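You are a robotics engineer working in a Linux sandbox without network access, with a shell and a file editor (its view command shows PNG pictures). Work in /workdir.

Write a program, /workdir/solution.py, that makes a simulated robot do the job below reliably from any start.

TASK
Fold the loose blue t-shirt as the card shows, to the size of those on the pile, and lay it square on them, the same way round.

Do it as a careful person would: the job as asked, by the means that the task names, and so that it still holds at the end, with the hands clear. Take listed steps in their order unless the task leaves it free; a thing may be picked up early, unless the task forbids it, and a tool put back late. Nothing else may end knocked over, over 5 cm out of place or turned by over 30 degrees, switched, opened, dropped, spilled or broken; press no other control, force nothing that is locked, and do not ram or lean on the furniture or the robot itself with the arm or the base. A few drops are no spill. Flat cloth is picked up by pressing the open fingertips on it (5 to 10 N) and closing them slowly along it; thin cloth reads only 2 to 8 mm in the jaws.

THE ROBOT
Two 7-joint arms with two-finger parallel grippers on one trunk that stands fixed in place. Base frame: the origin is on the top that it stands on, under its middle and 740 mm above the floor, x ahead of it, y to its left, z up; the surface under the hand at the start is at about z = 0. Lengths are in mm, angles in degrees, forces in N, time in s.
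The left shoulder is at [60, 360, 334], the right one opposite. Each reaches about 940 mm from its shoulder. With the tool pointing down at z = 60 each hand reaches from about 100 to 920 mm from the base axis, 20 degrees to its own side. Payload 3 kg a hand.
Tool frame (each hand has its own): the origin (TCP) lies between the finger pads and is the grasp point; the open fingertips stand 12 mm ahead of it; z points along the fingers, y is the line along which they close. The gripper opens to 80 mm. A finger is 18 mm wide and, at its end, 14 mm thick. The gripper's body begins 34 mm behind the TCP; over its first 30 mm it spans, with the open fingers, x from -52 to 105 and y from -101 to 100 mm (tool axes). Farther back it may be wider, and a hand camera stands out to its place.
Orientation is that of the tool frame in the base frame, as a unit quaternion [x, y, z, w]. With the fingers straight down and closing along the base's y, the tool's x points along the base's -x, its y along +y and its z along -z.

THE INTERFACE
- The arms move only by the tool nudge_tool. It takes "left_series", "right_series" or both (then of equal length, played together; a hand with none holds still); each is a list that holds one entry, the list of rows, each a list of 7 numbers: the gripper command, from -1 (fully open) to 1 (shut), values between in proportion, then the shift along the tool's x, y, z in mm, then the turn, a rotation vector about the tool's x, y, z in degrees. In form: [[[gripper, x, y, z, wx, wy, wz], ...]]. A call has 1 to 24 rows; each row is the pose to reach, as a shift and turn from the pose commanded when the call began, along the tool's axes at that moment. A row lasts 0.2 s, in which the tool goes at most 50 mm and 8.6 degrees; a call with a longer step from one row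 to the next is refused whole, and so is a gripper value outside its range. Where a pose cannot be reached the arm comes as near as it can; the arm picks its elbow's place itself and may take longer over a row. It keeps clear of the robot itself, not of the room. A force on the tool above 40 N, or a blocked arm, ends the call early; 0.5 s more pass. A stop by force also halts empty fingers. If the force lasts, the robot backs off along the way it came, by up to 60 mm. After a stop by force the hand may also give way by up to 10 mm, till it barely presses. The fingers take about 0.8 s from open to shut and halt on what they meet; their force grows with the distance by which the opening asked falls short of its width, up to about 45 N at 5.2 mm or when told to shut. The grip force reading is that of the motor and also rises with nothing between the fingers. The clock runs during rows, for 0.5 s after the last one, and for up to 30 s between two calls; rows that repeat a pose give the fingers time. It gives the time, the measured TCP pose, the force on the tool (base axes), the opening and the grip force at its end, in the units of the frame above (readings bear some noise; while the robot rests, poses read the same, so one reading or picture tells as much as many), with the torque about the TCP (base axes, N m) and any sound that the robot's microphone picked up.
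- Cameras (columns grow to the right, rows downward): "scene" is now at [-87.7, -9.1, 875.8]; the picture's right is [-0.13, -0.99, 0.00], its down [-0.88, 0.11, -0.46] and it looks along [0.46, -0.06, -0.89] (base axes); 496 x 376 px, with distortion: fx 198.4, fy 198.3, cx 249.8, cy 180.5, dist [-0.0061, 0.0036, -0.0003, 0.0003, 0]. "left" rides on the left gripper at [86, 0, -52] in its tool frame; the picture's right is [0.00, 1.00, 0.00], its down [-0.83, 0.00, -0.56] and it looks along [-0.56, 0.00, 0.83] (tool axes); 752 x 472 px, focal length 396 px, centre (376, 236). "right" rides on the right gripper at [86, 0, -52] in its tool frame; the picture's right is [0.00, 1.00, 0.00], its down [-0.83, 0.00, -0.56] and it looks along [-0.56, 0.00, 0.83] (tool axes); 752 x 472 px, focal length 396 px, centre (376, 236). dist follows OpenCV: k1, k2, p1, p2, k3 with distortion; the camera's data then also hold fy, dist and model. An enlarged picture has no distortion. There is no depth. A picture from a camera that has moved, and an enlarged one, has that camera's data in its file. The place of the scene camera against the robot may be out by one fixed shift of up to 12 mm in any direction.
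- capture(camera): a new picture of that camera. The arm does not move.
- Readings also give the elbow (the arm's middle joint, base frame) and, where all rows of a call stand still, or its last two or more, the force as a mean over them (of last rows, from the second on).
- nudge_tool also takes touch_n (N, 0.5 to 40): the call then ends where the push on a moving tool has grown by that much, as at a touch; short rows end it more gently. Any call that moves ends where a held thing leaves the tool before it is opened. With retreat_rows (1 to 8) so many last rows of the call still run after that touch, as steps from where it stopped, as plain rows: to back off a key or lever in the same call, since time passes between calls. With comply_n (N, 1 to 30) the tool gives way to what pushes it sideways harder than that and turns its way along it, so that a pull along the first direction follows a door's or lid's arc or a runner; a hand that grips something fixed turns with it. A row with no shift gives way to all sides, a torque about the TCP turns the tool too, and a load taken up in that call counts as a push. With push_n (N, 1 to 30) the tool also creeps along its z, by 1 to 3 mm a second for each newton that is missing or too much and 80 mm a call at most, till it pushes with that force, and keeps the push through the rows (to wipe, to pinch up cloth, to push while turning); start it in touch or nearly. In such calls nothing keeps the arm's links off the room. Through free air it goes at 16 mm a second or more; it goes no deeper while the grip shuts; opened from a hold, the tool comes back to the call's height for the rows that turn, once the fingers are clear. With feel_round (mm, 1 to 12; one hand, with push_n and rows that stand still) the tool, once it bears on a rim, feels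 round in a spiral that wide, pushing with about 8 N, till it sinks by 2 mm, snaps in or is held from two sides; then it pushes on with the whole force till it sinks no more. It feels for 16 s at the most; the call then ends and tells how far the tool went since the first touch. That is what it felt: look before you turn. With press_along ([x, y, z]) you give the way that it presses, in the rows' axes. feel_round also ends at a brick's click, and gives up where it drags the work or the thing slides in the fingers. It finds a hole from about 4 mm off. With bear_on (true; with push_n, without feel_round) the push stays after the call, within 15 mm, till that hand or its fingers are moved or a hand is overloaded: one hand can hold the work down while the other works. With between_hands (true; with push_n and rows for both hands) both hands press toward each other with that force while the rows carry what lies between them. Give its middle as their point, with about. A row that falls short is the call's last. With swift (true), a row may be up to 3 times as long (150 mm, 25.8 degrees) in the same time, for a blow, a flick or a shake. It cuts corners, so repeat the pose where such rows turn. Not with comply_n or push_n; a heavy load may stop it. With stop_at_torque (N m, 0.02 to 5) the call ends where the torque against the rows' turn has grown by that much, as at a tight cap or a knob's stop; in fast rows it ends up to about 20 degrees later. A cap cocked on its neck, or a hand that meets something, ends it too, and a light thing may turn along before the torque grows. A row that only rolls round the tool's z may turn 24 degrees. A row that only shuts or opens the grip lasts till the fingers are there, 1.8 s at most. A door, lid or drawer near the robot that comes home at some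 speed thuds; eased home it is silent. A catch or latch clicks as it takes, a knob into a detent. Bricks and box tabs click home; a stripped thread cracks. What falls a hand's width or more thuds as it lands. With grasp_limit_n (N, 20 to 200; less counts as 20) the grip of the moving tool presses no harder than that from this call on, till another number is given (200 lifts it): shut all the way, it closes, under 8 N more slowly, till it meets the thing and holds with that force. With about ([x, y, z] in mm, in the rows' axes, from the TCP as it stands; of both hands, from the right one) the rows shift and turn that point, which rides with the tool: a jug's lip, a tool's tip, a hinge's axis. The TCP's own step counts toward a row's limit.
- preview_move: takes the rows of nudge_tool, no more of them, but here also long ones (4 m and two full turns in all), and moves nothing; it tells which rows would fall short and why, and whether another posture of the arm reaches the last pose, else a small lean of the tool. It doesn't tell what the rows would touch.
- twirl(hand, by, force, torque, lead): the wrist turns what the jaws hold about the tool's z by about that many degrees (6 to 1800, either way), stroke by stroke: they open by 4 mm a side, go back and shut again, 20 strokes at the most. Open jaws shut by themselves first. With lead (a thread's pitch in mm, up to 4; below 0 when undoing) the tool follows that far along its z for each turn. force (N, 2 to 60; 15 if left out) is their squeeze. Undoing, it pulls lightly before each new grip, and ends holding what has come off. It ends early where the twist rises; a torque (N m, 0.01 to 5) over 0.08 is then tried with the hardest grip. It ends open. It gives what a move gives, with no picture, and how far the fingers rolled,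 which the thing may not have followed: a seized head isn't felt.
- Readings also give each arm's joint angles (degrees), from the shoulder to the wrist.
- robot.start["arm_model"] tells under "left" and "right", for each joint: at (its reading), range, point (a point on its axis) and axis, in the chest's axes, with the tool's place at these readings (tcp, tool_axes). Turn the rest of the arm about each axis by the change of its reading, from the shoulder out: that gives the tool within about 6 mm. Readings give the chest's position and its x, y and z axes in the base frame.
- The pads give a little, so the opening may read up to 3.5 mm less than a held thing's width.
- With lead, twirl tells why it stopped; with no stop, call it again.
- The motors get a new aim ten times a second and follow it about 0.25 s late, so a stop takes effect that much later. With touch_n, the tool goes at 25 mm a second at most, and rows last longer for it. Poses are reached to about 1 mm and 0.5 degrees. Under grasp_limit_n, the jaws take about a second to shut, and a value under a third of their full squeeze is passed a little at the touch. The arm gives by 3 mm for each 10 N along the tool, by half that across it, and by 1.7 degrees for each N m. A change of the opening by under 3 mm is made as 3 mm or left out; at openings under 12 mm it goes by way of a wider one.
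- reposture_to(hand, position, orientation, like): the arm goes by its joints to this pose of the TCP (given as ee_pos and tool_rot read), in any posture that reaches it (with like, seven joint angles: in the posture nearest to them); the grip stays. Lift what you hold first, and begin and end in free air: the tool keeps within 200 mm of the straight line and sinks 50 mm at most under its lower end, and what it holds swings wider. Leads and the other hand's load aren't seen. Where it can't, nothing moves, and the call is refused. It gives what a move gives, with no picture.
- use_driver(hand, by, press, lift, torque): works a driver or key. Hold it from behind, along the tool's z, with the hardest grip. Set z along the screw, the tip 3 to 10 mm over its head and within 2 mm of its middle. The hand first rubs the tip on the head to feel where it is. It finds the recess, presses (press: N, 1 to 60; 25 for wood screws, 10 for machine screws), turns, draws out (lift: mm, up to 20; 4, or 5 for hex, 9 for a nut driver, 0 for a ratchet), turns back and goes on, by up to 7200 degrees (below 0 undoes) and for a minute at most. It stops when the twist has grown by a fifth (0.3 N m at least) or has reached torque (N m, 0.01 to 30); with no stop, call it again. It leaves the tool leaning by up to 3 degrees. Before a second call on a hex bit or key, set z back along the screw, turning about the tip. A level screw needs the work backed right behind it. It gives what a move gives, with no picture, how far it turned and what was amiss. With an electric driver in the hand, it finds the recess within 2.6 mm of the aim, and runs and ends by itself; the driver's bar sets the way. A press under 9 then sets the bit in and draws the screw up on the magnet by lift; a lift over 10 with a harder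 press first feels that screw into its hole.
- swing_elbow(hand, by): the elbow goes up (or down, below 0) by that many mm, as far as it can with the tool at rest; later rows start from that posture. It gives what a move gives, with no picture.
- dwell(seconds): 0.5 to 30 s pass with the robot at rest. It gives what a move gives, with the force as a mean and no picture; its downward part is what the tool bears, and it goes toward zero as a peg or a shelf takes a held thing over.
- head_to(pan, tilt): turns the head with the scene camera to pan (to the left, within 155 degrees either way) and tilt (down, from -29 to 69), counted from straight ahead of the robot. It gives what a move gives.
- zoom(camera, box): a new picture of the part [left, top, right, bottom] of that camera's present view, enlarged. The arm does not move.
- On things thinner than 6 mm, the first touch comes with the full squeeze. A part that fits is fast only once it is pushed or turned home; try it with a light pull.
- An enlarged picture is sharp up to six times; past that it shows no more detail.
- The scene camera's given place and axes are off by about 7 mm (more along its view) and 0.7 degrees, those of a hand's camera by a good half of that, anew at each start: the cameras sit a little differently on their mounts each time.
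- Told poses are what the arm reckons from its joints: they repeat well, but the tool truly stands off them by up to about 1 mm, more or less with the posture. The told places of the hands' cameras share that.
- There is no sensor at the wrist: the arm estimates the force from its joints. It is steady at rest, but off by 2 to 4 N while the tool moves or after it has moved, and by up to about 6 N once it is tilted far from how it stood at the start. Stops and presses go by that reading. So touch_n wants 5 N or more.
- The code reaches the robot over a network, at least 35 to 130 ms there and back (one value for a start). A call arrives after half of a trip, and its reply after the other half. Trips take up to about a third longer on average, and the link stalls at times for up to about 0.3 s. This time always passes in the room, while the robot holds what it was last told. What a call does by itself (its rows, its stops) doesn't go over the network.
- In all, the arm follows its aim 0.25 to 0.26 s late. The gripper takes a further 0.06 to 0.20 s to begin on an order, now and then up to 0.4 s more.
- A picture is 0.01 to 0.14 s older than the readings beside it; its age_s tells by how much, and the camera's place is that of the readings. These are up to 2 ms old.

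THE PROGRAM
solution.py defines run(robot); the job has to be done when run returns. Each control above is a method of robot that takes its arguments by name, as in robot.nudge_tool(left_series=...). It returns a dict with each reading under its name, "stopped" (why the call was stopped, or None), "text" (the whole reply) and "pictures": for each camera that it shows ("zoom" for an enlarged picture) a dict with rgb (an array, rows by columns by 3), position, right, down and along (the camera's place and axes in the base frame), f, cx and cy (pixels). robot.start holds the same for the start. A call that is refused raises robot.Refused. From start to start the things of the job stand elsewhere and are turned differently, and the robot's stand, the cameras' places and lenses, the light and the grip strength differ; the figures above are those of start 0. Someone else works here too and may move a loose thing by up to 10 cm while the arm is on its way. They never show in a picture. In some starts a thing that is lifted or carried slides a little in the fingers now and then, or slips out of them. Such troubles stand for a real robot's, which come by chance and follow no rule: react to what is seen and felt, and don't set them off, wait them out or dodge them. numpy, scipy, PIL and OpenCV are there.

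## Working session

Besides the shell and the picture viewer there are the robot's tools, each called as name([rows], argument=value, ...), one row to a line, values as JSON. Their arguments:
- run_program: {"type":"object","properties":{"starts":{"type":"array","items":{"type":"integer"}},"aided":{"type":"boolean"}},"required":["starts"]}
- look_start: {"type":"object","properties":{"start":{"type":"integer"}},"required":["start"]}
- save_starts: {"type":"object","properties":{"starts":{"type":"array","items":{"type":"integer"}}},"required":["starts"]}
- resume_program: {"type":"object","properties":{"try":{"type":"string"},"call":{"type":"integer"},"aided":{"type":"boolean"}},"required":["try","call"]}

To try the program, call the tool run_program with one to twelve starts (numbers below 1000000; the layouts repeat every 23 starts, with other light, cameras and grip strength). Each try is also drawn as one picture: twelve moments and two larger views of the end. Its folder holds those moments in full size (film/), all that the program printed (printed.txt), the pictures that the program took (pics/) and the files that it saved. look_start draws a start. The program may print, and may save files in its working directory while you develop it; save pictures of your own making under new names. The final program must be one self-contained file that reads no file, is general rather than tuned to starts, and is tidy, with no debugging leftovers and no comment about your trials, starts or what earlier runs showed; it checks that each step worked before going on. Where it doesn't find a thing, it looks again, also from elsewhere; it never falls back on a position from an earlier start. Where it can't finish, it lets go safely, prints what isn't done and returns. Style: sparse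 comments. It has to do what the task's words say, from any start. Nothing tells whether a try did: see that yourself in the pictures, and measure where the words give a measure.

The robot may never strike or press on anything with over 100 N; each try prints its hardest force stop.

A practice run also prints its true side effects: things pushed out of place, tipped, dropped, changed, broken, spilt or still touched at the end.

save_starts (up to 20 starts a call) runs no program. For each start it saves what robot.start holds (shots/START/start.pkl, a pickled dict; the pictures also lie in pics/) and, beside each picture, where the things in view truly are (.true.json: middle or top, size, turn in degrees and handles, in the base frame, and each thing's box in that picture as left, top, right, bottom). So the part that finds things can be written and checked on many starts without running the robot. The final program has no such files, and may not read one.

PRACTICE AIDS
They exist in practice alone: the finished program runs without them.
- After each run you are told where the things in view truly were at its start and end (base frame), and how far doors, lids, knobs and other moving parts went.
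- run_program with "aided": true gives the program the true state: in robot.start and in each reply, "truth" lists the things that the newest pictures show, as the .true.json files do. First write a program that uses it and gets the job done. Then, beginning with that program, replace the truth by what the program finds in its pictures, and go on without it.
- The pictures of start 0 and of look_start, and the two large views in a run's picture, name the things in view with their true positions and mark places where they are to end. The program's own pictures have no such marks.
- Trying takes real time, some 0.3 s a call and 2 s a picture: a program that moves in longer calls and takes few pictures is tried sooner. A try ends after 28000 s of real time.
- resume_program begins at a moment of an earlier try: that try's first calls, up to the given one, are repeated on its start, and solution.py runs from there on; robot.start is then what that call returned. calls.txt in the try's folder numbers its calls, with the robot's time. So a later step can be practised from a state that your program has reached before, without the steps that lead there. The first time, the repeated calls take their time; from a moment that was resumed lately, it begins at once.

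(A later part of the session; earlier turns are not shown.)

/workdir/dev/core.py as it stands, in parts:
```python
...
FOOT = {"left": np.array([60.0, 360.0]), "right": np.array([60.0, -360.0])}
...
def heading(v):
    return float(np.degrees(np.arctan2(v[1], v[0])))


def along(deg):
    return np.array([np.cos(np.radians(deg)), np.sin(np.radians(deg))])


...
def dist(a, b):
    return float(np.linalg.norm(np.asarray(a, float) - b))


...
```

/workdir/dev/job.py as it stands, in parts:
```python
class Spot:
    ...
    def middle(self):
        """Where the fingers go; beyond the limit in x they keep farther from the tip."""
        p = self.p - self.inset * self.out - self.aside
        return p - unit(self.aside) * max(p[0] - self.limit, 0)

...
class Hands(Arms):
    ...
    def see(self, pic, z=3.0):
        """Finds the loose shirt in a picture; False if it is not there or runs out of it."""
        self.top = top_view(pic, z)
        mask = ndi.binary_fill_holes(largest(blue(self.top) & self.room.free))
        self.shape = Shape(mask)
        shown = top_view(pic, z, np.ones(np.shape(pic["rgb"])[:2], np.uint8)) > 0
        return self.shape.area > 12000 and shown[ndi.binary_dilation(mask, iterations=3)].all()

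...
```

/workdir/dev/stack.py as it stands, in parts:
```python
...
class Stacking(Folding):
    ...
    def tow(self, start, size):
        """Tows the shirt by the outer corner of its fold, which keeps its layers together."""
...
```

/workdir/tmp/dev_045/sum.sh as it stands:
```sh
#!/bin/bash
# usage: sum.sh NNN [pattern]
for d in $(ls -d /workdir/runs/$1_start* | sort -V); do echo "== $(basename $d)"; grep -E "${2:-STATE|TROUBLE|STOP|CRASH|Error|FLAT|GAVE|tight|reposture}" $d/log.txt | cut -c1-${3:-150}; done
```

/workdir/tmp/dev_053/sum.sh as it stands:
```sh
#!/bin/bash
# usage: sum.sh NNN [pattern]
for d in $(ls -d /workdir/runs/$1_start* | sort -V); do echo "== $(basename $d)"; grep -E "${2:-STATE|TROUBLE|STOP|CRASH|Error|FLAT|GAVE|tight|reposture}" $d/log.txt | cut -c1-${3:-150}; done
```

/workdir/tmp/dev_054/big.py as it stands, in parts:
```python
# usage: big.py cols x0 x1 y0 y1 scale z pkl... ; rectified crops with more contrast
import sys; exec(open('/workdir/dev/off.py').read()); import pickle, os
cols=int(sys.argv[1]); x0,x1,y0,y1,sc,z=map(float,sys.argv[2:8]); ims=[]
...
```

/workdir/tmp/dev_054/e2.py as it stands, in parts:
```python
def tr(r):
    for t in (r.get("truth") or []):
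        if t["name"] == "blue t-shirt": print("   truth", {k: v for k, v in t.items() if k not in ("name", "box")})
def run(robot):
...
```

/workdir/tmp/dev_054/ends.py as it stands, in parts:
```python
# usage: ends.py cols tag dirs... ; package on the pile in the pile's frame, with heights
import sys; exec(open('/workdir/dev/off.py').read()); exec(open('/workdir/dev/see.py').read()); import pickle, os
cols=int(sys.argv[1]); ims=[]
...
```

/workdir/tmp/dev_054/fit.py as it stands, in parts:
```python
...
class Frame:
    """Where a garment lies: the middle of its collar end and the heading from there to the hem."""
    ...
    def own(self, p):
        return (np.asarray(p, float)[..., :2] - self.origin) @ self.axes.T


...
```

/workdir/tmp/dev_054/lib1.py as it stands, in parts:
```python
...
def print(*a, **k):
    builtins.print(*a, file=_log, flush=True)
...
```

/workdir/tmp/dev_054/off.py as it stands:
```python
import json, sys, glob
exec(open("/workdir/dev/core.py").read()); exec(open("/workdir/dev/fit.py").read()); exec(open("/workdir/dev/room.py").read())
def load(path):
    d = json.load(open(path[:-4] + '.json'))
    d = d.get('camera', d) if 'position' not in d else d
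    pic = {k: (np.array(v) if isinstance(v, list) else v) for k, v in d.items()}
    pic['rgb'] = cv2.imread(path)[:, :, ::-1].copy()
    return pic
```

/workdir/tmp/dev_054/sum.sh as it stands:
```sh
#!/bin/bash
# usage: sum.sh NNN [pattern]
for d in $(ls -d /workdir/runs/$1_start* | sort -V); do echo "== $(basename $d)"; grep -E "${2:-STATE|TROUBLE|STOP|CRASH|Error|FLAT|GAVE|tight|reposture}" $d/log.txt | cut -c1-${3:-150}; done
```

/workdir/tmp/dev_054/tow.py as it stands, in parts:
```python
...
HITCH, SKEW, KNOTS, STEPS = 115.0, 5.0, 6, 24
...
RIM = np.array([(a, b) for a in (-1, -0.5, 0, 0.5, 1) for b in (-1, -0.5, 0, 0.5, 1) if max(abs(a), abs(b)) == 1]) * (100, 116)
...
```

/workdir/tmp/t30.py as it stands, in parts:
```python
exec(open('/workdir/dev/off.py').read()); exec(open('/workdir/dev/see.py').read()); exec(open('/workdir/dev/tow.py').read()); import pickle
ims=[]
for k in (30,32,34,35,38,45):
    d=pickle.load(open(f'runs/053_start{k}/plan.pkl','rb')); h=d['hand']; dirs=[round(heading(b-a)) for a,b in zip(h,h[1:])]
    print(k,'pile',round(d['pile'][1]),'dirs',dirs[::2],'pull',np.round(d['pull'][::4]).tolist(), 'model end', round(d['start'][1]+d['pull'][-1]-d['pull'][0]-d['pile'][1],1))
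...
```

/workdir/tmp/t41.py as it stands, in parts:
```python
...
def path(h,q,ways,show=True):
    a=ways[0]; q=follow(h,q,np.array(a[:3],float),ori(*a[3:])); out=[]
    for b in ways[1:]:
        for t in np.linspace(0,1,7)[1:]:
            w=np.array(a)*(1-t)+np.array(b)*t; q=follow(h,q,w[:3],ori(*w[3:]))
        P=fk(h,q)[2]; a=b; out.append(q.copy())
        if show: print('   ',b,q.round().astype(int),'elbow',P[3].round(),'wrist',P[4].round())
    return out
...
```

```bash
cd /workdir; dev/sum.sh 060 "TROUBLE|STOP|CRASH|Error|FLAT|GAVE|SHORT|REFUSED|PACK|LANDED|END|TUG|TOW" 190; Z=1 python dev/ends.py 4 tow0 runs/060_start*
```

```text
== 060_start69
FLAT
PACK [205.8, 241.9] 0.94
TOW [531.6, -31.1] -2.39 [205.8, 241.9] [-79.4, -103.4] [-78.0, -678.2] 839.75
256.7 LANDED tow0 [-13.5, 7.7] -7.55 [221.8, 250.6] 29.58
   END [[-116, 117], [66, 143], [88, -86], [-94, -112]] top 98.0 []
TUG [59.5, 136.9] [21.6, -5.9] 10.83
275.5 LANDED tow1 [-11.9, 0.5] -9.46 [225.2, 252.2] 32.35
   END [[-121, 106], [58, 138], [88, -87], [-93, -117]] top 97.0 []
TUG [54.4, 131.8] [32.5, -7.2] 4.29
296.2 LANDED tow2 [-7.7, 4.9] -4.97 [224.5, 251.9] 18.11
   END [[-123, 106], [59, 140], [90, -88], [-91, -109]] top 99.0 []
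== 060_start71
FLAT
PACK [212.0, 246.0] 0.94
TOW [575.0, -18.0] 0.0 [212.0, 246.0] [-90.7, -97.7] [68.2, -648.6] 772.97
293.3 LANDED tow0 [8.9, -12.6] 5.19 [225.3, 243.0] 22.15
   END [[-76, 120], [132, 82], [82, -129], [-102, -115]] top 104.0 [([195.0, -602.0, 52.0], -25.0)]
TUG [-73.3, 112.7] [-21.7, 1.8] 4.28
317.1 LANDED tow1 [2.5, -11.1] 4.84 [217.7, 240.9] 20.01
   END [[-86, 110], [121, 91], [82, -127], [-103, -116]] top 103.0 [([195.0, -602.0, 52.0], -25.0)]
TUG [117.1, 87.4] [-8.1, 15.3] 5.63
342.2 LANDED tow2 [2.0, -4.0] -0.0 [208.0, 244.0] 4.0
   END [[-87, 111], [89, 119], [94, -115], [-99, -117]] top 103.0 [([195.0, -602.0, 52.0], -25.0)]
== 060_start72
FLAT
181.2 STOP repost stopped (left hand): the arm was blocked (hand on something outside); the commanded pose i
PACK [214.0, 236.0] 0.94
TOW [532.0, -19.0] 0.0 [214.0, 236.0] [-78.9, -95.3] [40.3, -646.3] 737.02
256.0 LANDED tow0 [7.7, -2.2] 4.4 [222.4, 243.4] 16.87
   END [[-76, 126], [127, 105], [94, -117], [-98, -104]] top 100.0 [([145.0, -583.0, 52.0], -13.0)]
TUG [-70.0, 120.0] [-15.3, -1.3] 1.86
286.7 LANDED tow1 [5.4, 2.9] 2.17 [233.1, 239.9] 9.89
   END [[-110, 92], [127, 106], [96, -112], [-99, -102]] top 100.0 [([145.0, -584.0, 52.0], -13.0)]
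== 060_start75
FLAT
PACK [208.5, 238.7] 0.94
TOW [560.2, -18.7] 0.7 [208.5, 238.7] [-78.9, -103.6] [80.6, -638.3] 747.62
293.6 LANDED tow0 [11.7, -5.1] 3.65 [221.5, 242.0] 19.27
   END [[-65, 119], [125, 87], [73, -130], [-97, -109]] top 106.0 [([186.0, -565.0, 52.0], -7.0)]
TUG [-61.8, 116.2] [-17.5, 2.9] 3.72
317.6 LANDED tow1 [0.1, -1.4] 4.7 [224.5, 240.8] 10.03
   END [[-104, 94], [121, 98], [75, -127], [-99, -104]] top 106.0 [([186.0, -565.0, 52.0], -7.0)]
== 060_start76
178.1 TROUBLE the cloth is out of reach
357.4 TROUBLE the cloth is out of reach
475.7 TROUBLE the cloth is out of reach
GAVE UP the shirt does not come to lie flat
== 060_start78
FLAT
PACK [206.0, 242.0] 0.95
TOW [533.0, -31.0] 0.0 [206.0, 242.0] [-72.3, -98.9] [-65.0, -687.5] 823.2
264.7 LANDED tow0 [-3.6, 5.5] -3.69 [211.3, 252.6] 12.22
   END [[-107, 124], [86, 139], [98, -87], [-93, -104]] top 99.0 [([32.0, -621.0, 52.0], -6.0)]
== 060_start79
FLAT
PACK [210.0, 240.0] 0.95
TOW [568.0, -23.0] 0.0 [210.0, 240.0] [-84.6, -97.6] [202.9, -652.2] 619.85
244.8 LANDED tow0 [0.2, -4.0] 7.33 [218.7, 243.1] 17.7
   END [[-96, -119], [-81, 121], [127, 99], [90, -128]] top 99.0 [([262.0, -540.0, 52.0], 15.0)]
TUG [119.8, 98.4] [-11.8, 21.5] 4.33
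264.4 LANDED tow1 [5.7, 4.9] 0.92 [210.4, 240.7] 7.58
   END [[-88, -118], [-81, 122], [113, 112], [101, -113]] top 99.0 [([262.0, -539.0, 52.0], 15.0)]
== 060_start80
FLAT
PACK [215.1, 248.7] 0.92
TOW [553.9, 52.1] 11.65 [215.1, 248.7] [-76.7, -106.1] [6.5, -638.2] 877.12
259.0 LANDED tow0 [5.0, 1.0] -0.0 [226.0, 250.0] 5.0
   END [[-84, 125], [113, 124], [101, -113], [-87, -118]] top 99.0 [([121.0, -580.0, 52.0], -13.0)]
== 060_start81
FLAT
PACK [210.2, 239.5] 0.96
TOW [536.4, -28.2] 2.05 [210.2, 239.5] [-85.4, -99.5] [-64.4, -707.7] 837.8
371.0 LANDED tow0 [-2.4, -1.9] 2.12 [220.7, 250.7] 6.8
   END [[-93, 130], [115, 117], [91, -111], [-94, -117]] top 100.0 [([52.0, -650.0, 52.0], -19.0)]
== 060_start83
FLAT
PACK [206.4, 236.6] 0.94
TOW [550.3, 20.9] 5.83 [206.4, 236.6] [-83.6, -100.4] [118.5, -695.1] 757.27
313.8 LANDED tow0 [-5.0, 8.0] -0.0 [210.0, 236.0] 8.0
   END [[-100, -108], [-92, 126], [105, 124], [87, -105]] top 102.0 [([185.0, -584.0, 52.0], 13.0)]
== 060_start87
FLAT
177.4 STOP repost stopped (left hand): the force on the tool passed its limit at 40 N (the readings are from
179.1 STOP repost stopped (left hand): the arm was blocked; the commanded pose is now the measured one
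PACK [209.5, 238.5] 0.92
TOW [531.1, -26.7] 1.71 [209.5, 238.5] [-83.7, -97.7] [-21.8, -681.5] 785.57
251.0 LANDED tow0 [-6.9, 5.5] -2.79 [212.1, 236.8] 12.7
   END [[-93, -114], [-102, 122], [91, 130], [100, -90]] top 97.0 [([63.0, -584.0, 52.0], 4.0)]
== 060_start88
FLAT
PACK [208.6, 237.7] 0.93
TOW [563.7, -18.8] 0.67 [208.6, 237.7] [-88.8, -99.2] [102.9, -829.8] 812.82
292.9 LANDED tow0 [-7.9, 5.8] -3.18 [218.4, 239.7] 14.52
   END [[-103, -115], [-101, 117], [95, 125], [84, -110]] top 103.0 [([155.0, -707.0, 52.0], 19.0)]
TUG [87.3, 121.0] [10.2, -5.0] 6.21
312.3 LANDED tow1 [-7.1, 6.3] -2.96 [219.2, 238.6] 13.21
   END [[-103, -115], [-103, 116], [102, 110], [84, -110]] top 103.0 [([155.0, -707.0, 52.0], 19.0)]
```

View /workdir/tmp/m.png

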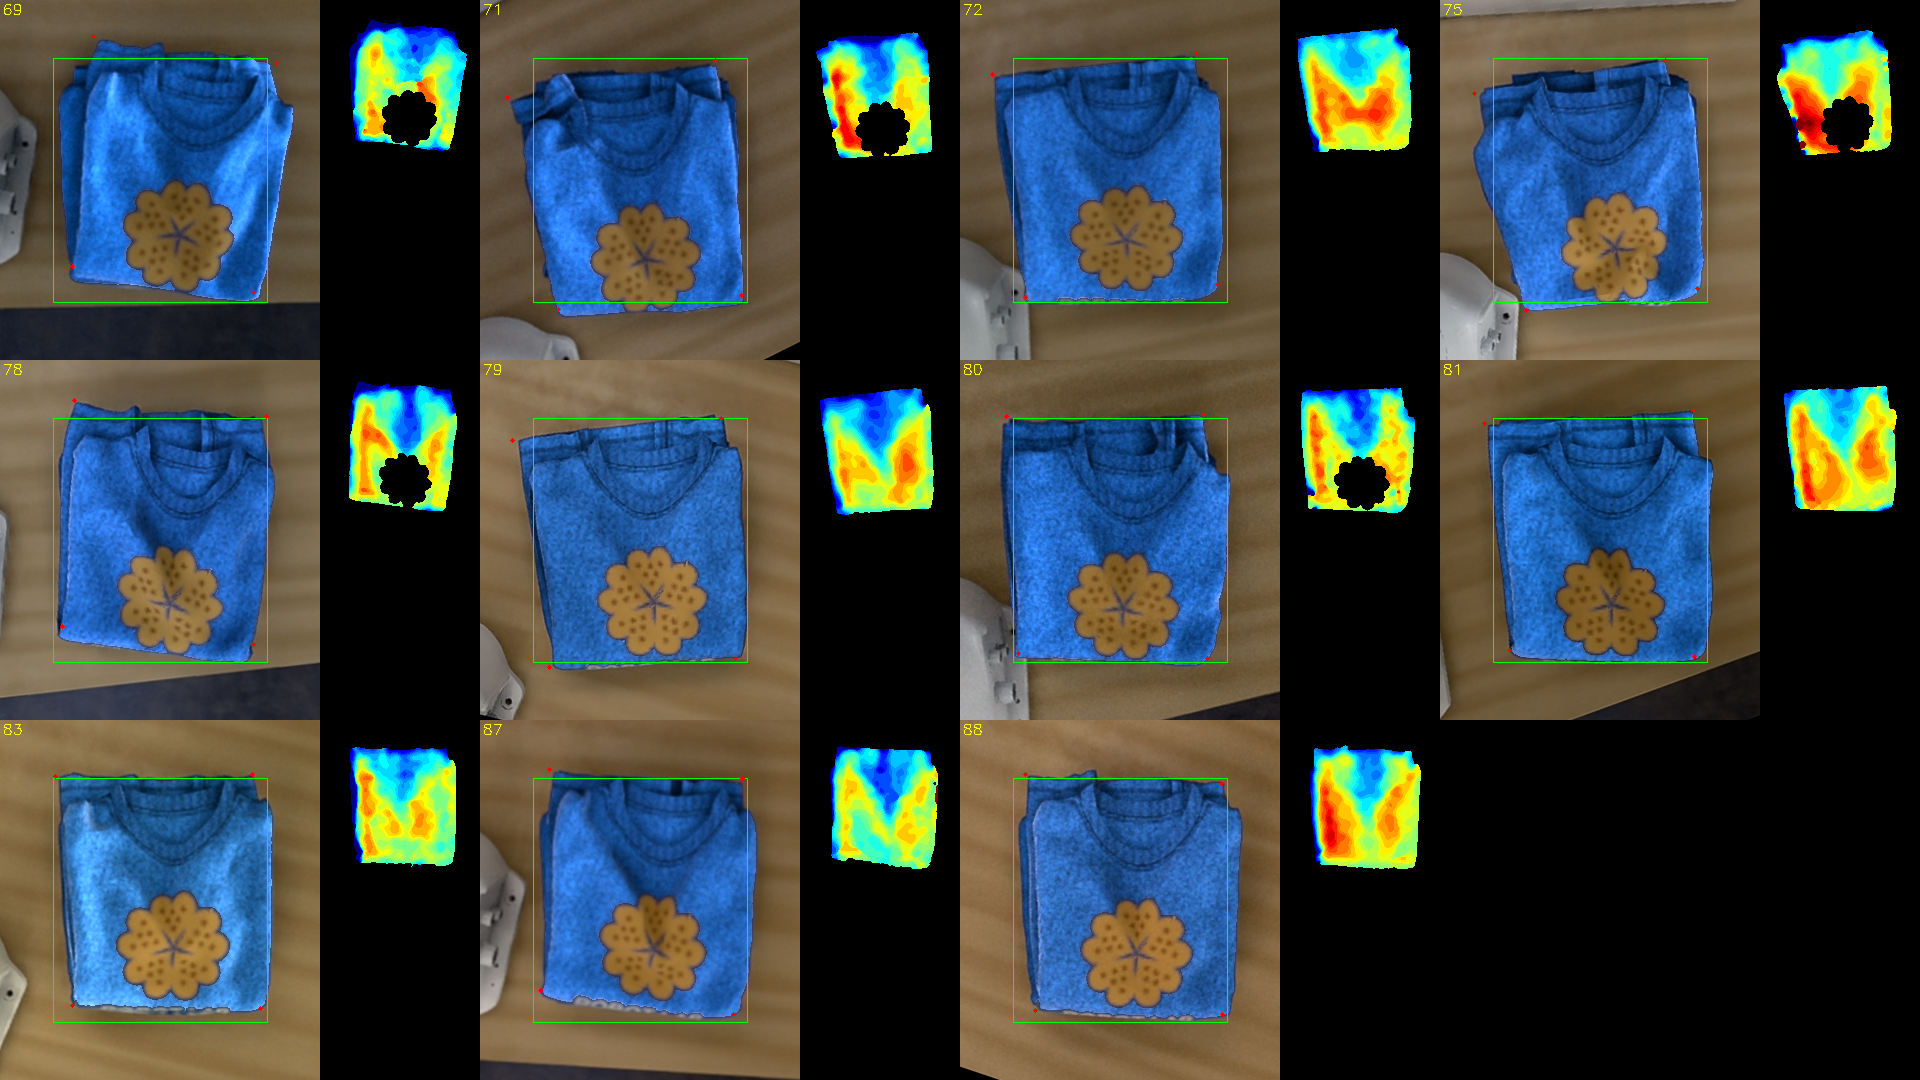

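```bash
cd /workdir; mkdir -p tmp/dev_060; cp dev/*.py tmp/dev_060/; for s in 69 71 72 75 79 88; do mkdir -p tmp/fin/start$s; f=$(ls runs/060_start$s/tow?.pkl | tail -1); cp $f tmp/fin/start$s/fin.pkl; done; Z=1 python dev/ends.py 3 fin tmp/fin/start*; cp tmp/m.png tmp/m1.png; cat runs/060_start76/log.txt | grep -v "hem\|shoulders\|fine" | cut -c1-170; grep -n -B3 -A6 "repost left.*stopped" runs/060_start72/trace.txt runs/060_start87/trace.txt | cut -c1-330
```

```text
room 730.0 [296.4, -431.1] 18.08
6.9 STATE 0 area 0.2 up None body None frame None sleeves False
   truth [[157, -95, 6], [201, -64, 2], [212, -132, 1], [277, 36, 7], [269, -79, 2]] top 80.0 corners [[167, -221], [336, -114], [267, 44], [90, -75]]
OPEN_OUT [264.0, 44.0] [0.4, 0.9]
  take left [257.6, 29.3] [-23.7, 0.0] 33.16
  take left [263.5, 28.0] [-23.7, 0.0] 34.83
  pinch 18.2 {'left': ([263.7, 28.2, 20.0], 2.3, -1.1)}
   truth [[393, 113, 5], [249, 40, 2], [344, -45, 1], [546, 390, 15], [447, 147, 4]] top 45.0 corners [[421, -69], [555, 389], [527, 401], [217, 28]]
  take right [280.4, -23.8] [-32.0, 0.0] 32.52
  take right [293.2, -36.1] [-32.0, 0.0] 37.53
  pinch 39.5 {'right': ([294.3, -35.2, 15.4], 3.0, 7.0)}
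  span 490.12
  tight right [638.0, -239.0, 24.0] [0.0, 36.0] -12.56
63.4 STATE 1 area 0.55 up None body None frame None sleeves False
   truth [[383, -46, 2], [572, -274, 2], [426, -209, 1], [646, 254, 8], [454, 69, 2]] top 28.0 corners [[429, -219], [671, -240], [655, 250], [468, 129]]
OPEN_OUT [380.0, -38.0] [-1.0, 0.1]
  take left [395.9, -40.0] [-97.2, 0.0] 57.5
  take left [393.2, -44.8] [-97.2, 0.0] 57.5
  pinch 73.1 {'left': ([394.7, -45.6, 16.1], 2.6, 6.1)}
   truth [[541, 391, 16], [505, 121, 18], [302, -58, 5], [384, 69, 7], [225, 47, 12]] top 44.0 corners [[292, -58], [558, 378], [524, 403], [218, 52]]
  take right [295.8, -47.5] [-29.1, 0.0] 35.69
  take right [300.1, -50.5] [-29.1, 0.0] 35.78
  pinch 94.4 {'right': ([300.8, -49.5, 14.9], 2.6, 5.2)}
  span 499.33
  tight right [638.0, -239.0, 24.0] [0.0, 36.0] -12.56
121.3 STATE 2 area 0.37 up None body None frame None sleeves False
   truth [[645, 261, 12], [440, 34, 10], [647, -244, 22], [583, -90, 1], [513, -195, 10]] top 40.0 corners [[469, -209], [655, -238], [656, 259], [553, 188]]
OPEN_OUT [438.0, 30.0] [-1.0, -0.2]
  take left [453.8, 32.7] [-80.4, 0.0] 57.5
  take left [453.0, 30.7] [-80.4, 0.0] 57.5
  pinch 130.9 {'left': ([453.4, 30.6, 14.7], 3.3, 2.6)}
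   truth [[397, 133, 14], [535, 394, 25], [357, 93, 7], [237, -52, 8], [431, -68, 11]] top 35.0 corners [[464, -101], [559, 383], [518, 410], [229, -47]]
  take right [242.8, -44.1] [-34.3, 0.0] 21.54
  take right [242.0, -43.7] [-34.3, 0.0] 21.28
  pinch 152.2 {'right': ([243.1, -42.8, 14.4], 3.0, 4.0)}
  span 500
  tight right [638.0, -239.0, 24.0] [0.0, 36.0] -12.56
178.1 STATE 3 area 0.61 up False body None frame 44 sleeves True
   truth [[398, 53, 16], [626, 271, 15], [335, 127, 5], [645, -245, 24], [443, -141, 2]] top 31.0 corners [[472, -195], [667, -247], [654, 267], [339, 137]]
SLEEVES [[337.6, 139.1], [671.8, -249.8]]
  take left [346.7, 128.5] [40.7, 0.0] 26.53
  take right [662.7, -239.2] [-4.3, 36.0] -15.96
178.1 TROUBLE the cloth is out of reach
182.8 STATE 4 area 0.61 up False body None frame 44 sleeves True
   truth [[398, 53, 16], [626, 271, 15], [335, 127, 5], [645, -245, 24], [443, -141, 2]] top 31.0 corners [[472, -195], [667, -247], [654, 267], [339, 137]]
OPEN_OUT [338.2, 139.8] [-0.7, 0.8]
  take left [348.6, 127.7] [40.6, 0.0] 27.3
  take left [349.8, 128.7] [40.6, 0.0] 27.4
  pinch 193.3 {'left': ([350.1, 128.6, 14.5], 3.0, 3.3)}
   truth [[336, 19, 2], [453, 127, 2], [530, 398, 18], [279, -39, 8], [394, 204, 2]] top 34.0 corners [[447, -44], [561, 391], [520, 401], [279, -39]]
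  take right [293.9, -41.6] [-29.6, 0.0] 37.14
  take right [291.3, -40.0] [-29.6, 0.0] 37.03
  pinch 215.8 {'right': ([292.0, -39.9, 14.5], 2.6, 4.1)}
  span 494.46
  tight right [638.0, -239.0, 24.0] [0.0, 36.0] -12.56
240.0 STATE 5 area 0.75 up False body 181 frame 181 sleeves True
   truth [[324, -174, 3], [315, 167, 2], [631, 267, 11], [639, -248, 11], [535, 9, 6]] top 28.0 corners [[324, -174], [661, -243], [665, 257], [315, 167]]
OPEN_OUT [322.0, -166.0] [-0.7, -0.7]
  take left [333.1, -154.5] [-44.1, 0.0] 57.5
  take left [337.4, -160.4] [-44.1, 0.0] 57.5
  pinch 248.8 {'left': ([338.2, -160.2, 14.7], 2.6, 1.8)}
   truth [[540, 392, 18], [338, 154, 8], [264, 28, 2], [459, 65, 13], [343, 27, 10]] top 55.0 corners [[346, -79], [562, 376], [519, 400], [246, -11]]
  take right [344.7, -69.0] [-23.0, 0.0] 41.93
  take right [349.0, -74.8] [-23.0, 0.0] 41.49
  pinch 270.8 {'right': ([349.8, -74.2, 16.1], 2.0, 5.2)}
  span 500
  tight right [638.0, -239.0, 24.0] [0.0, 36.0] -12.56
295.9 STATE 6 area 0.55 up None body None frame None sleeves False
   truth [[629, 265, 17], [363, 87, 3], [504, -253, 2], [417, 30, 14], [542, -188, 2]] top 31.0 corners [[494, -244], [649, -245], [653, 261], [360, 85]]
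OPEN_OUT [658.0, 262.0] [0.9, 0.4]
  take left [643.2, 256.0] [-22.8, 6.0] 16.88
  take left [649.5, 247.2] [-22.8, 12.0] 16.49
  pinch 304.8 {'left': ([650.4, 247.5, 17.6], 2.3, 1.6)}
   truth [[506, 403, 28], [418, 234, 1], [323, -72, 8], [410, 173, 1], [357, 17, 13]] top 49.0 corners [[328, -85], [552, 386], [509, 427], [328, -85]]
  take right [332.9, -71.0] [-24.1, 0.0] 38.07
  take right [336.9, -76.1] [-24.1, 0.0] 37.72
  pinch 326.9 {'right': ([338.3, -73.6, 16.1], 3.3, 7.1)}
  span 500
  tight right [638.0, -239.0, 24.0] [0.0, 36.0] -12.56
357.4 STATE 7 area 0.64 up False body None frame 38 sleeves True
   truth [[607, 272, 24], [407, 41, 17], [628, -251, 16], [340, 143, 9], [422, -121, 2]] top 31.0 corners [[447, -176], [649, -252], [636, 273], [347, 156]]
SLEEVES [[344.0, 155.3], [652.1, -252.7]]
  take left [352.4, 144.1] [37.1, 0.0] 24.51
  take right [643.7, -241.5] [-7.9, 36.0] -8.28
357.4 TROUBLE the cloth is out of reach
362.3 STATE 8 area 0.64 up False body None frame 38 sleeves True
   truth [[607, 272, 24], [407, 41, 17], [628, -251, 16], [340, 143, 9], [422, -121, 2]] top 31.0 corners [[447, -176], [649, -252], [636, 273], [347, 156]]
OPEN_OUT [344.0, 155.3] [-0.6, 0.8]
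  take left [353.7, 142.6] [37.1, 0.0] 25.26
  take left [356.0, 144.2] [37.1, 0.0] 25.63
  pinch 372.4 {'left': ([356.7, 144.1, 14.6], 3.0, 3.1)}
   truth [[488, 168, 2], [330, -3, 1], [287, -4, 1], [530, 398, 27], [348, 227, 2]] top 44.0 corners [[444, -47], [557, 392], [519, 403], [283, -23]]
  take right [294.2, -17.7] [-31.0, 0.0] 36.83
  take right [302.7, -25.8] [-31.0, 0.0] 40.06
  pinch 394.1 {'right': ([304.5, -23.6, 17.7], 3.3, 9.7)}
  span 476.48
  tight right [638.0, -238.2, 24.0] [0.0, 36.0] -11.84
418.5 STATE 9 area 0.71 up False body 183 frame 183 sleeves True
   truth [[323, 147, 5], [343, -190, 2], [626, -257, 1], [633, 247, 12], [522, 1, 6]] top 27.0 corners [[343, -190], [649, -254], [663, 244], [323, 147]]
OPEN_OUT [324.0, 146.0] [-0.8, 0.6]
  take left [336.3, 135.8] [50.2, 0.0] 21.45
  take left [337.3, 138.5] [50.2, 0.0] 21.09
  pinch 428.4 {'left': ([338.1, 138.5, 14.7], 2.6, 1.5)}
   truth [[541, 392, 30], [383, 182, 2], [193, -26, 10], [445, 157, 1], [386, -44, 2]] top 38.0 corners [[385, -80], [559, 373], [507, 406], [188, -15]]
  take right [199.7, -18.8] [-29.6, 0.0] 15.23
  take right [208.4, -24.5] [-29.6, 0.0] 18.43
  pinch 451.3 {'right': ([209.3, -23.8, 14.6], 3.0, 3.0)}
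  span 500
  tight right [638.0, -239.0, 24.0] [0.0, 36.0] -12.56
475.7 STATE 10 area 0.59 up False body None frame 46 sleeves True
   truth [[637, 276, 20], [401, 49, 16], [635, -261, 17], [340, 100, 9], [460, -157, 2]] top 30.0 corners [[493, -205], [675, -248], [654, 267], [342, 110]]
SLEEVES [[342.3, 111.7], [672.4, -257.0]]
  take left [351.6, 101.2] [41.8, 0.0] 35.04
  take right [663.1, -246.6] [-3.2, 36.0] -24.37
475.7 TROUBLE the cloth is out of reach
480.4 STATE 11 area 0.59 up False body None frame 46 sleeves True
   truth [[637, 276, 20], [401, 49, 16], [635, -261, 17], [340, 100, 9], [460, -157, 2]] top 30.0 corners [[493, -205], [675, -248], [654, 267], [342, 110]]
OPEN_OUT [342.3, 111.7] [-0.7, 0.7]
  take left [353.0, 99.8] [41.9, 0.0] 35.82
  take left [355.5, 102.6] [41.9, 0.0] 35.85
  pinch 489.5 {'left': ([355.4, 102.9, 14.8], 3.0, 2.6)}
   truth [[436, 144, 2], [358, -35, 2], [301, -42, 10], [533, 396, 27], [379, 196, 18]] top 41.0 corners [[446, -65], [555, 393], [519, 399], [309, -54]]
  take right [313.5, -43.4] [-27.5, 0.0] 41.33
  take right [313.4, -44.3] [-27.5, 0.0] 41.0
  pinch 512.2 {'right': ([315.8, -42.2, 17.6], 2.6, 9.7)}
  span 487.65
  tight right [638.0, -239.0, 24.0] [0.0, 36.0] -12.56
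GAVE UP the shirt does not come to lie flat
runs/060_start72/trace.txt-76-173.5 w832 n5 {} l [324.4, 150.1, 90.1] e[-1.0, 0.0, 0.0, -0.0, -0.0, -0.0] q[26, -1, 13, 167, 1, 13, 37] w80.0 g0.1 F[-0.7, -1.3, 0.1]
runs/060_start72/trace.txt-77-175.9 w834 n8 {} l [325.0, 149.6, 380.0] e[0.0, -0.0, 0.0, 0.0, 0.0, -0.0] q[28, -41, 9, 149, 6, 72, 32] w80.0 g0.1 F[0.8, 1.8, -0.4] | r [421.8, -130.5, 379.4] e[-0.0, -0.0, -1.0, -0.0, -0.0, 0.0] q[28, -29, 6, 143, -4, 56, 36] w80.0 g0.0 F[2.4, 0.7, 1.2]
runs/060_start72/trace.txt-78-178.2 w836 n8 {} l [392.2, 69.8, 620.4] e[0.0, -0.0, 0.0, 0.0, 0.0, -0.0] q[27, 1, 6, 73, 18, 128, 41] w80.0 g0.2 F[-1.7, 0.0, 0.6] | r [359.4, -420.2, 429.7] e[-1.0, -0.0, -0.0, -0.0, 0.0, -0.0] q[15, -50, -19, 145, -14, 84, 4] w80.0 g0.1 F[0.1, 3.2, 1.8]
runs/060_start72/trace.txt:79:181.2 repost left [490.8, 138.0, 364.3] q[4, 16, 24, 94, 1, 112, 13] stopped (left hand): the arm was blocked (hand on something outside); the commanded pose is now the measured one
runs/060_start72/trace.txt-80-184.6 repost left [310.0, 119.8, 190.3] q[-76, 69, 96, 158, -53, 59, -63] None
runs/060_start72/trace.txt-81-188.4 repost right [309.5, -120.1, 190.0] q[43, -17, -9, 161, 33, 46, -125] None
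runs/060_start72/trace.txt-82-189.8 w846 n4 {} l [249.7, 76.4, 104.8] e[0.0, -0.0, 0.0, 0.0, 0.0, -0.0] q[-58, 63, 77, 161, -70, 41, -50] w40.1 g0.0 F[0.9, -0.7, -0.1] | r [250.2, -89.6, 104.1] e[0.0, -0.0, -0.0, 0.0, 0.0, -0.0] q[55, -3, -4, 164, 59, 30, -139] w39.9 g0.0 F[1.8, 2.8, 1.1]
runs/060_start72/trace.txt-83-191.3 w851 n2 {} l [182.7, 69.2, 39.7] e[-0.0, -0.0, 0.0, -0.0, 0.0, -0.0] q[-43, 63, 59, 160, -94, 31, -31] w40.1 g0.0 F[-1.2, 0.2, 1.0] | r [180.3, -87.9, 39.3] e[-1.0, -1.0, -0.0, 0.0, 0.0, -0.0] q[62, 10, 3, 163, 94, 24, -162] w39.9 g0.0 F[0.0, 2.7, 0.0]
runs/060_start72/trace.txt-84-192.8 w858 n3 {'touch_n': 16} l [182.8, 69.6, 18.9] e[-0.0, 0.0, 1.0, -0.0, 0.0, -0.0] q[-40, 66, 55, 158, -99, 30, -29] w40.1 g0.1 F[-1.0, -0.9, 6.0] | r [181.8, -87.2, 18.1] e[1.0, 0.0, 0.0, 0.0, 0.0, -0.0] q[61, 15, 3, 160, 100, 24, -169] w39.9 g0.0 F[-1.7, 1.4, 6.4]
runs/060_start72/trace.txt-85-194.3 w869 n2 {} l [183.2, 69.2, 18.9] e[0.0, -0.0, 1.0, -0.0, 0.0, 0.0] q[-40, 66, 55, 158, -99, 30, -29] w3.4 g28.0 F[0.0, -2.3, 6.1] | r [182.2, -86.8, 18.0] e[1.0, 1.0, 0.0, 0.0, 0.0, -0.0] q[61, 15, 3, 160, 100, 24, -170] w2.7 g28.0 F[0.2, 2.7, 6.2]
--
runs/060_start87/trace.txt-80-170.5 w807 n6 {} l [324.8, 150.6, 89.5] e[-0.0, 1.0, -0.0, 0.0, -0.0, -0.0] q[23, 0, 15, 167, 1, 13, 38] w80.1 g0.0 F[-1.0, -1.2, -0.3]
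runs/060_start87/trace.txt-81-172.8 w809 n8 {} l [324.8, 149.9, 379.8] e[-0.0, -0.0, -0.0, 0.0, 0.0, -0.0] q[26, -41, 11, 148, 7, 72, 32] w80.1 g0.1 F[-2.2, 0.7, 0.0] | r [417.7, -130.0, 380.4] e[-0.0, 0.0, 0.0, 0.0, 0.0, -0.0] q[28, -29, 6, 143, -4, 56, 36] w80.1 g0.0 F[-1.2, -0.2, -0.9]
runs/060_start87/trace.txt-82-175.1 w811 n8 {} l [388.5, 70.0, 620.2] e[0.0, 0.0, 0.0, 0.0, 0.0, 0.0] q[25, 0, 8, 74, 18, 128, 41] w80.1 g0.0 F[-0.5, 0.1, -1.2] | r [359.9, -420.0, 429.4] e[-0.0, 0.0, -1.0, -0.0, 0.0, 0.0] q[14, -50, -18, 145, -14, 84, 4] w80.1 g0.1 F[-0.1, 2.3, -0.6]
runs/060_start87/trace.txt:83:177.4 repost left [493.2, 132.8, 346.6] q[-3, 19, 31, 94, 3, 110, 15] stopped (left hand): the force on the tool passed its limit at 40 N (the readings are from after the stop); the commanded pose is now the measured one
runs/060_start87/trace.txt:84:179.1 repost left [480.2, 134.8, 341.0] q[-3, 17, 31, 98, 4, 109, 13] stopped (left hand): the arm was blocked; the commanded pose is now the measured one
runs/060_start87/trace.txt-85-182.9 repost right [309.8, -120.1, 189.7] q[43, -17, -9, 161, 33, 46, -125] None
runs/060_start87/trace.txt-86-187.1 w821 n18 {} l [234.5, 63.6, 104.4] e[-0.0, 0.0, -0.0, 0.0, -0.0, -0.0] q[38, -2, 18, 162, 65, 29, -137] w40.0 g0.0 F[-0.6, 0.4, -1.4] | r [243.7, -106.4, 104.2] e[0.0, 0.0, -0.0, 0.0, -0.0, 0.0] q[54, -6, -5, 167, 57, 30, -140] w40.0 g0.0 F[1.1, 1.4, 1.1]
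runs/060_start87/trace.txt-87-189.8 w828 n2 {} l [174.9, 49.9, 40.2] e[0.0, -0.0, 1.0, 0.0, -0.0, 0.0] q[-4, 34, 68, 161, 72, -6, -148] w40.0 g0.1 F[-0.6, 0.8, -1.7] | r [189.4, -113.5, 39.8] e[-1.0, -0.0, 0.0, 0.0, -0.0, -0.0] q[60, 8, 0, 165, 91, 25, -165] w40.0 g0.0 F[1.4, 0.8, 1.0]
runs/060_start87/trace.txt-88-191.6 w840 n3 {'touch_n': 16} l [174.6, 50.6, 18.7] e[-0.0, 1.0, 1.0, 0.0, -0.0, 0.0] q[-4, 43, 64, 161, 61, -14, -143] w40.0 g0.2 F[-0.9, 0.7, 2.7] | r [189.9, -113.1, 18.7] e[-0.0, 0.0, 1.0, 0.0, -0.0, -0.0] q[60, 14, 0, 162, 97, 25, -172] w40.0 g0.0 F[-0.1, 1.5, 5.8]
runs/060_start87/trace.txt-89-192.9 w852 n2 {} l [175.5, 50.0, 18.8] e[1.0, -0.0, 1.0, 0.0, -0.0, 0.0] q[-4, 43, 65, 161, 61, -15, -143] w3.7 g25.4 F[-0.6, -0.7, 2.6] | r [190.2, -112.2, 18.9] e[0.0, 1.0, 1.0, 0.0, -0.0, -0.0] q[60, 14, 0, 162, 97, 25, -172] w3.2 g24.9 F[1.4, 2.5, 4.7]
runs/060_start87/trace.txt-90-196.8 w884 n16 {} l [618.2, 60.8, 32.2] e[0.0, 1.0, 0.0, -0.0, 0.0, 0.0] q[25, 39, 4, 118, 4, 5, -13] w3.6 g24.8 F[-2.2, 1.1, -1.8] | r [610.7, -103.8, 31.8] e[1.0, 0.0, -0.0, -0.0, -0.0, 0.0] q[42, 39, -12, 118, 58, 11, -60] w3.2 g24.9 F[-0.5, -0.8, 0.7]
```

View /workdir/tmp/m1.png

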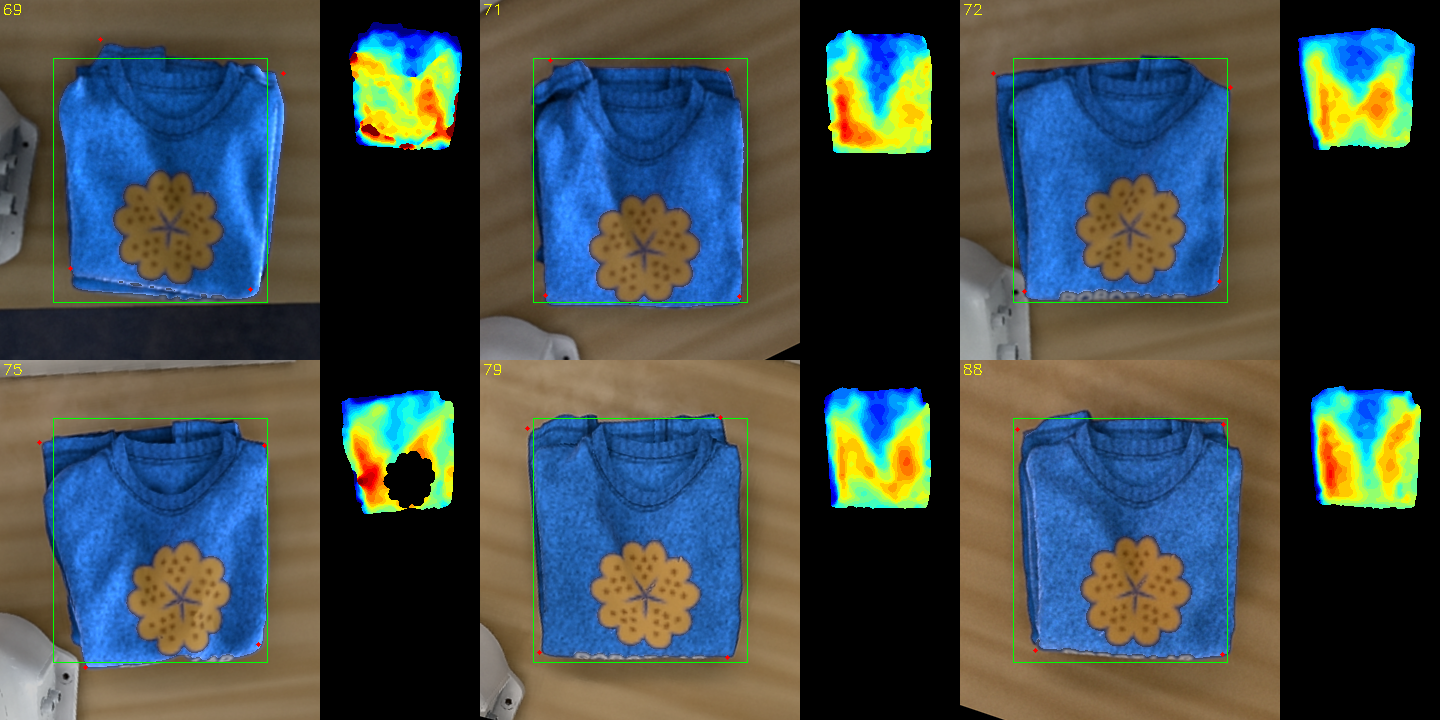

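```bash
cd /workdir; cat dev/off.py; ls runs/05[2-4]_start*/plan.pkl runs/060_start*/plan.pkl | wc -l; cat > tmp/t50.py <<'E'
exec(open('/workdir/dev/off.py').read()); exec(open('/workdir/dev/room.py').read()); exec(open('/workdir/dev/see.py').read()); exec(open('/workdir/dev/tow.py').read()); import pickle,glob,os,re
D=[]
for f in sorted(glob.glob('runs/05[234]_start*')+glob.glob('runs/06[0-9]_start*')):
    if not os.path.exists(f+'/plan.pkl') or not os.path.exists(f+'/tow0.pkl'): continue
    p=pickle.load(open(f+'/plan.pkl','rb')); d=pickle.load(open(f+'/tow0.pkl','rb'))
    P=Frame(*p['pile'][:2]); t=[t for t in d['truth'] or [] if t['name']=='blue t-shirt']
    if not t: continue
    c=P.own(t[0]['corners']); c=np.array([c[np.argmax(c@np.array(k))] for k in ((-1,-1),(1,-1),(1,1),(-1,1))])
    # edges: near, inner, far, outer ; heading error positive = counter-clockwise seen from above
    e=[-heading(c[1]-c[0]), -(heading(c[2]-c[1])-90), -heading(c[2]-c[3]), -(heading(c[3]-c[0])-90)]
    hand,pull=p['hand'],p['pull']; S=Frame(*p['start'])
    end_head=S.heading+pull[-1]-pull[0]
    arm=dist(hand[0],S.origin); middle=hand-arm*along(pull+SKEW).T; turn=S.heading+pull-pull[0]
    rim=middle[:,None]+RIM[:,:1]*along(turn+90).T[:,None]+RIM[:,1:]*along(turn).T[:,None]
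    gap=np.linalg.norm(rim-FOOT['right'],axis=2).min(1)-85
    g=np.r_[0,np.cumsum(np.linalg.norm(np.diff(hand,axis=0),axis=1))]; left=g[-1]-g
    pl=[np.interp(-s,-left,pull)-pull[-1] for s in (60,120,200,300,450)]
    D.append(dict(f=f,p=p,c=c,e=e,gap=gap,left=left))
    print(f[5:].replace('start',''),P.origin.round(),round(P.heading),'plan err',round(end_head-P.heading,1),'pull',round(pull[-1]),np.round(pl),'gap',gap.min().round(),'at',left[gap.argmin()].round(),'edges',np.round(e),'mean',np.mean(e).round(1),'c0',c[0].round(),'mid',c.mean(0).round(),'grip',S.own(hand[0]).round())
pickle.dump(D,open('tmp/landings.pkl','wb'))
E
python tmp/t50.py
```

```text
import json, sys, glob
exec(open("/workdir/dev/core.py").read()); exec(open("/workdir/dev/fit.py").read()); exec(open("/workdir/dev/room.py").read())
def load(path):
    d = json.load(open(path[:-4] + '.json'))
    d = d.get('camera', d) if 'position' not in d else d
    pic = {k: (np.array(v) if isinstance(v, list) else v) for k, v in d.items()}
    pic['rgb'] = cv2.imread(path)[:, :, ::-1].copy()
    return pic
27
054_46 [  22. -592.] -1 plan err -0.5 pull -145 [-15. -18.  -2.  22.  41.] gap -19.0 at 146.0 edges [-10.  -5. -15. -13.] mean -10.8 c0 [ -99. -113.] mid [-23.   8.] grip [ -90. -100.]
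054_52 [ 185. -569.] -8 plan err 0.1 pull -147 [17. 32. 46. 46. 23.] gap -30.0 at 261.0 edges [ 5. 12. 10. 13.] mean 9.9 c0 [-115. -110.] mid [ 8. -7.] grip [-99. -99.]
054_53 [ 101. -568.] 13 plan err -0.5 pull -135 [ 1.  9. 23. 21.  4.] gap -61.0 at 252.0 edges [-3.  1. -2.  2.] mean -0.6 c0 [ -98. -118.] mid [2. 6.] grip [ -78. -101.]
054_57 [ 120. -583.] -13 plan err -0.4 pull -150 [ 7. 19. 39. 58. 49.] gap -51.0 at 339.0 edges [3. 8. 5. 5.] mean 5.3 c0 [-115. -103.] mid [1. 4.] grip [-101.  -87.]
054_58 [  54. -652.] -20 plan err 0.0 pull -162 [ 8. 17. 29. 41. 54.] gap -6.0 at 360.0 edges [1. 4. 2. 1.] mean 2.0 c0 [-111. -114.] mid [-6.  5.] grip [ -96. -101.]
054_60 [ 187. -587.] 12 plan err 0.0 pull -133 [12. 23. 36. 38. 17.] gap -21.0 at 300.0 edges [-5. -3. -1. -5.] mean -3.4 c0 [ -90. -109.] mid [-0. 13.] grip [-77. -94.]
054_61 [ 101. -617.] 8 plan err -0.1 pull -138 [ 1.  3. 10. 18. 23.] gap -12.0 at 221.0 edges [-2.  0. -3. -3.] mean -1.9 c0 [ -98. -112.] mid [-2.  7.] grip [-80. -96.]
054_62 [ 113. -587.] 1 plan err -0.2 pull -142 [ 1.  6. 18. 26. 24.] gap -15.0 at 185.0 edges [-5. -0. -1.  1.] mean -1.5 c0 [ -95. -115.] mid [ 6. 12.] grip [-85. -96.]
054_64 [  64. -587.] 4 plan err -0.5 pull -139 [-13. -14.  -0.  21.  35.] gap -23.0 at 135.0 edges [-10.  -8.  -9.  -2.] mean -7.4 c0 [-100. -109.] mid [-9. 21.] grip [-89. -96.]
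054_68 [ 260. -665.] 9 plan err 0.0 pull -137 [10. 19. 29. 37. 36.] gap 88.0 at 349.0 edges [3. 9. 6. 4.] mean 5.4 c0 [ -99. -112.] mid [8. 0.] grip [ -84. -102.]
060_69 [  19. -594.] -1 plan err -0.4 pull -149 [-11. -11.   6.  29.  43.] gap -20.0 at 395.0 edges [-8. -5. -8. -6.] mean -6.9 c0 [ -94. -112.] mid [-14.  15.] grip [ -79. -103.]
060_71 [ 192. -602.] -26 plan err 0.1 pull -168 [19. 35. 54. 65. 56.] gap 32.0 at 309.0 edges [ 4. 13. 10.  6.] mean 8.6 c0 [-102. -115.] mid [  9. -11.] grip [-91. -98.]
060_72 [ 145. -584.] -14 plan err 0.0 pull -159 [12. 23. 36. 47. 50.] gap 17.0 at 191.0 edges [4. 8. 6. 5.] mean 5.9 c0 [ -98. -104.] mid [12.  2.] grip [-79. -95.]
060_75 [ 187. -567.] -8 plan err 0.2 pull -155 [21. 38. 55. 56. 33.] gap -21.0 at 299.0 edges [ 7. 13. 10.  8.] mean 9.6 c0 [ -97. -109.] mid [ 9. -8.] grip [ -79. -104.]
060_78 [  34. -620.] -6 plan err -0.1 pull -155 [ 2.  7. 18. 34. 47.] gap -7.0 at 310.0 edges [-5. -3. -5. -3.] mean -4.1 c0 [ -93. -104.] mid [-4. 18.] grip [-72. -99.]
060_79 [ 268. -543.] 14 plan err 0.0 pull -130 [ 7. 14. 20. 22. 11.] gap 52.0 at 78.0 edges [3. 9. 6. 3.] mean 5.4 c0 [ -96. -119.] mid [10. -7.] grip [-85. -98.]
060_80 [ 122. -581.] -14 plan err -0.0 pull -163 [15. 30. 50. 68. 61.] gap -35.0 at 378.0 edges [-1.  3.  0.  1.] mean 0.7 c0 [ -87. -118.] mid [11.  4.] grip [ -77. -106.]
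060_81 [  53. -653.] -20 plan err 0.0 pull -164 [11. 21. 33. 44. 51.] gap -5.0 at 355.0 edges [-2.  6.  4.  0.] mean 2.0 c0 [ -94. -117.] mid [5. 5.] grip [ -85. -100.]
060_83 [ 189. -588.] 12 plan err -0.0 pull -133 [11. 21. 33. 34. 14.] gap -19.0 at 287.0 edges [-1.  4.  1.  2.] mean 1.4 c0 [-100. -108.] mid [-0.  9.] grip [ -84. -100.]
060_87 [  63. -587.] 3 plan err -0.5 pull -142 [-11. -11.   4.  23.  34.] gap -22.0 at 131.0 edges [-7. -2. -3. -2.] mean -3.6 c0 [ -93. -114.] mid [-1. 12.] grip [-84. -98.]
060_88 [ 159. -711.] 19 plan err 0.0 pull -125 [ 4.  7. 11. 13. 12.] gap 19.0 at 337.0 edges [-1.  3. -3.  0.] mean -0.3 c0 [-103. -115.] mid [-6.  4.] grip [-89. -99.]
```

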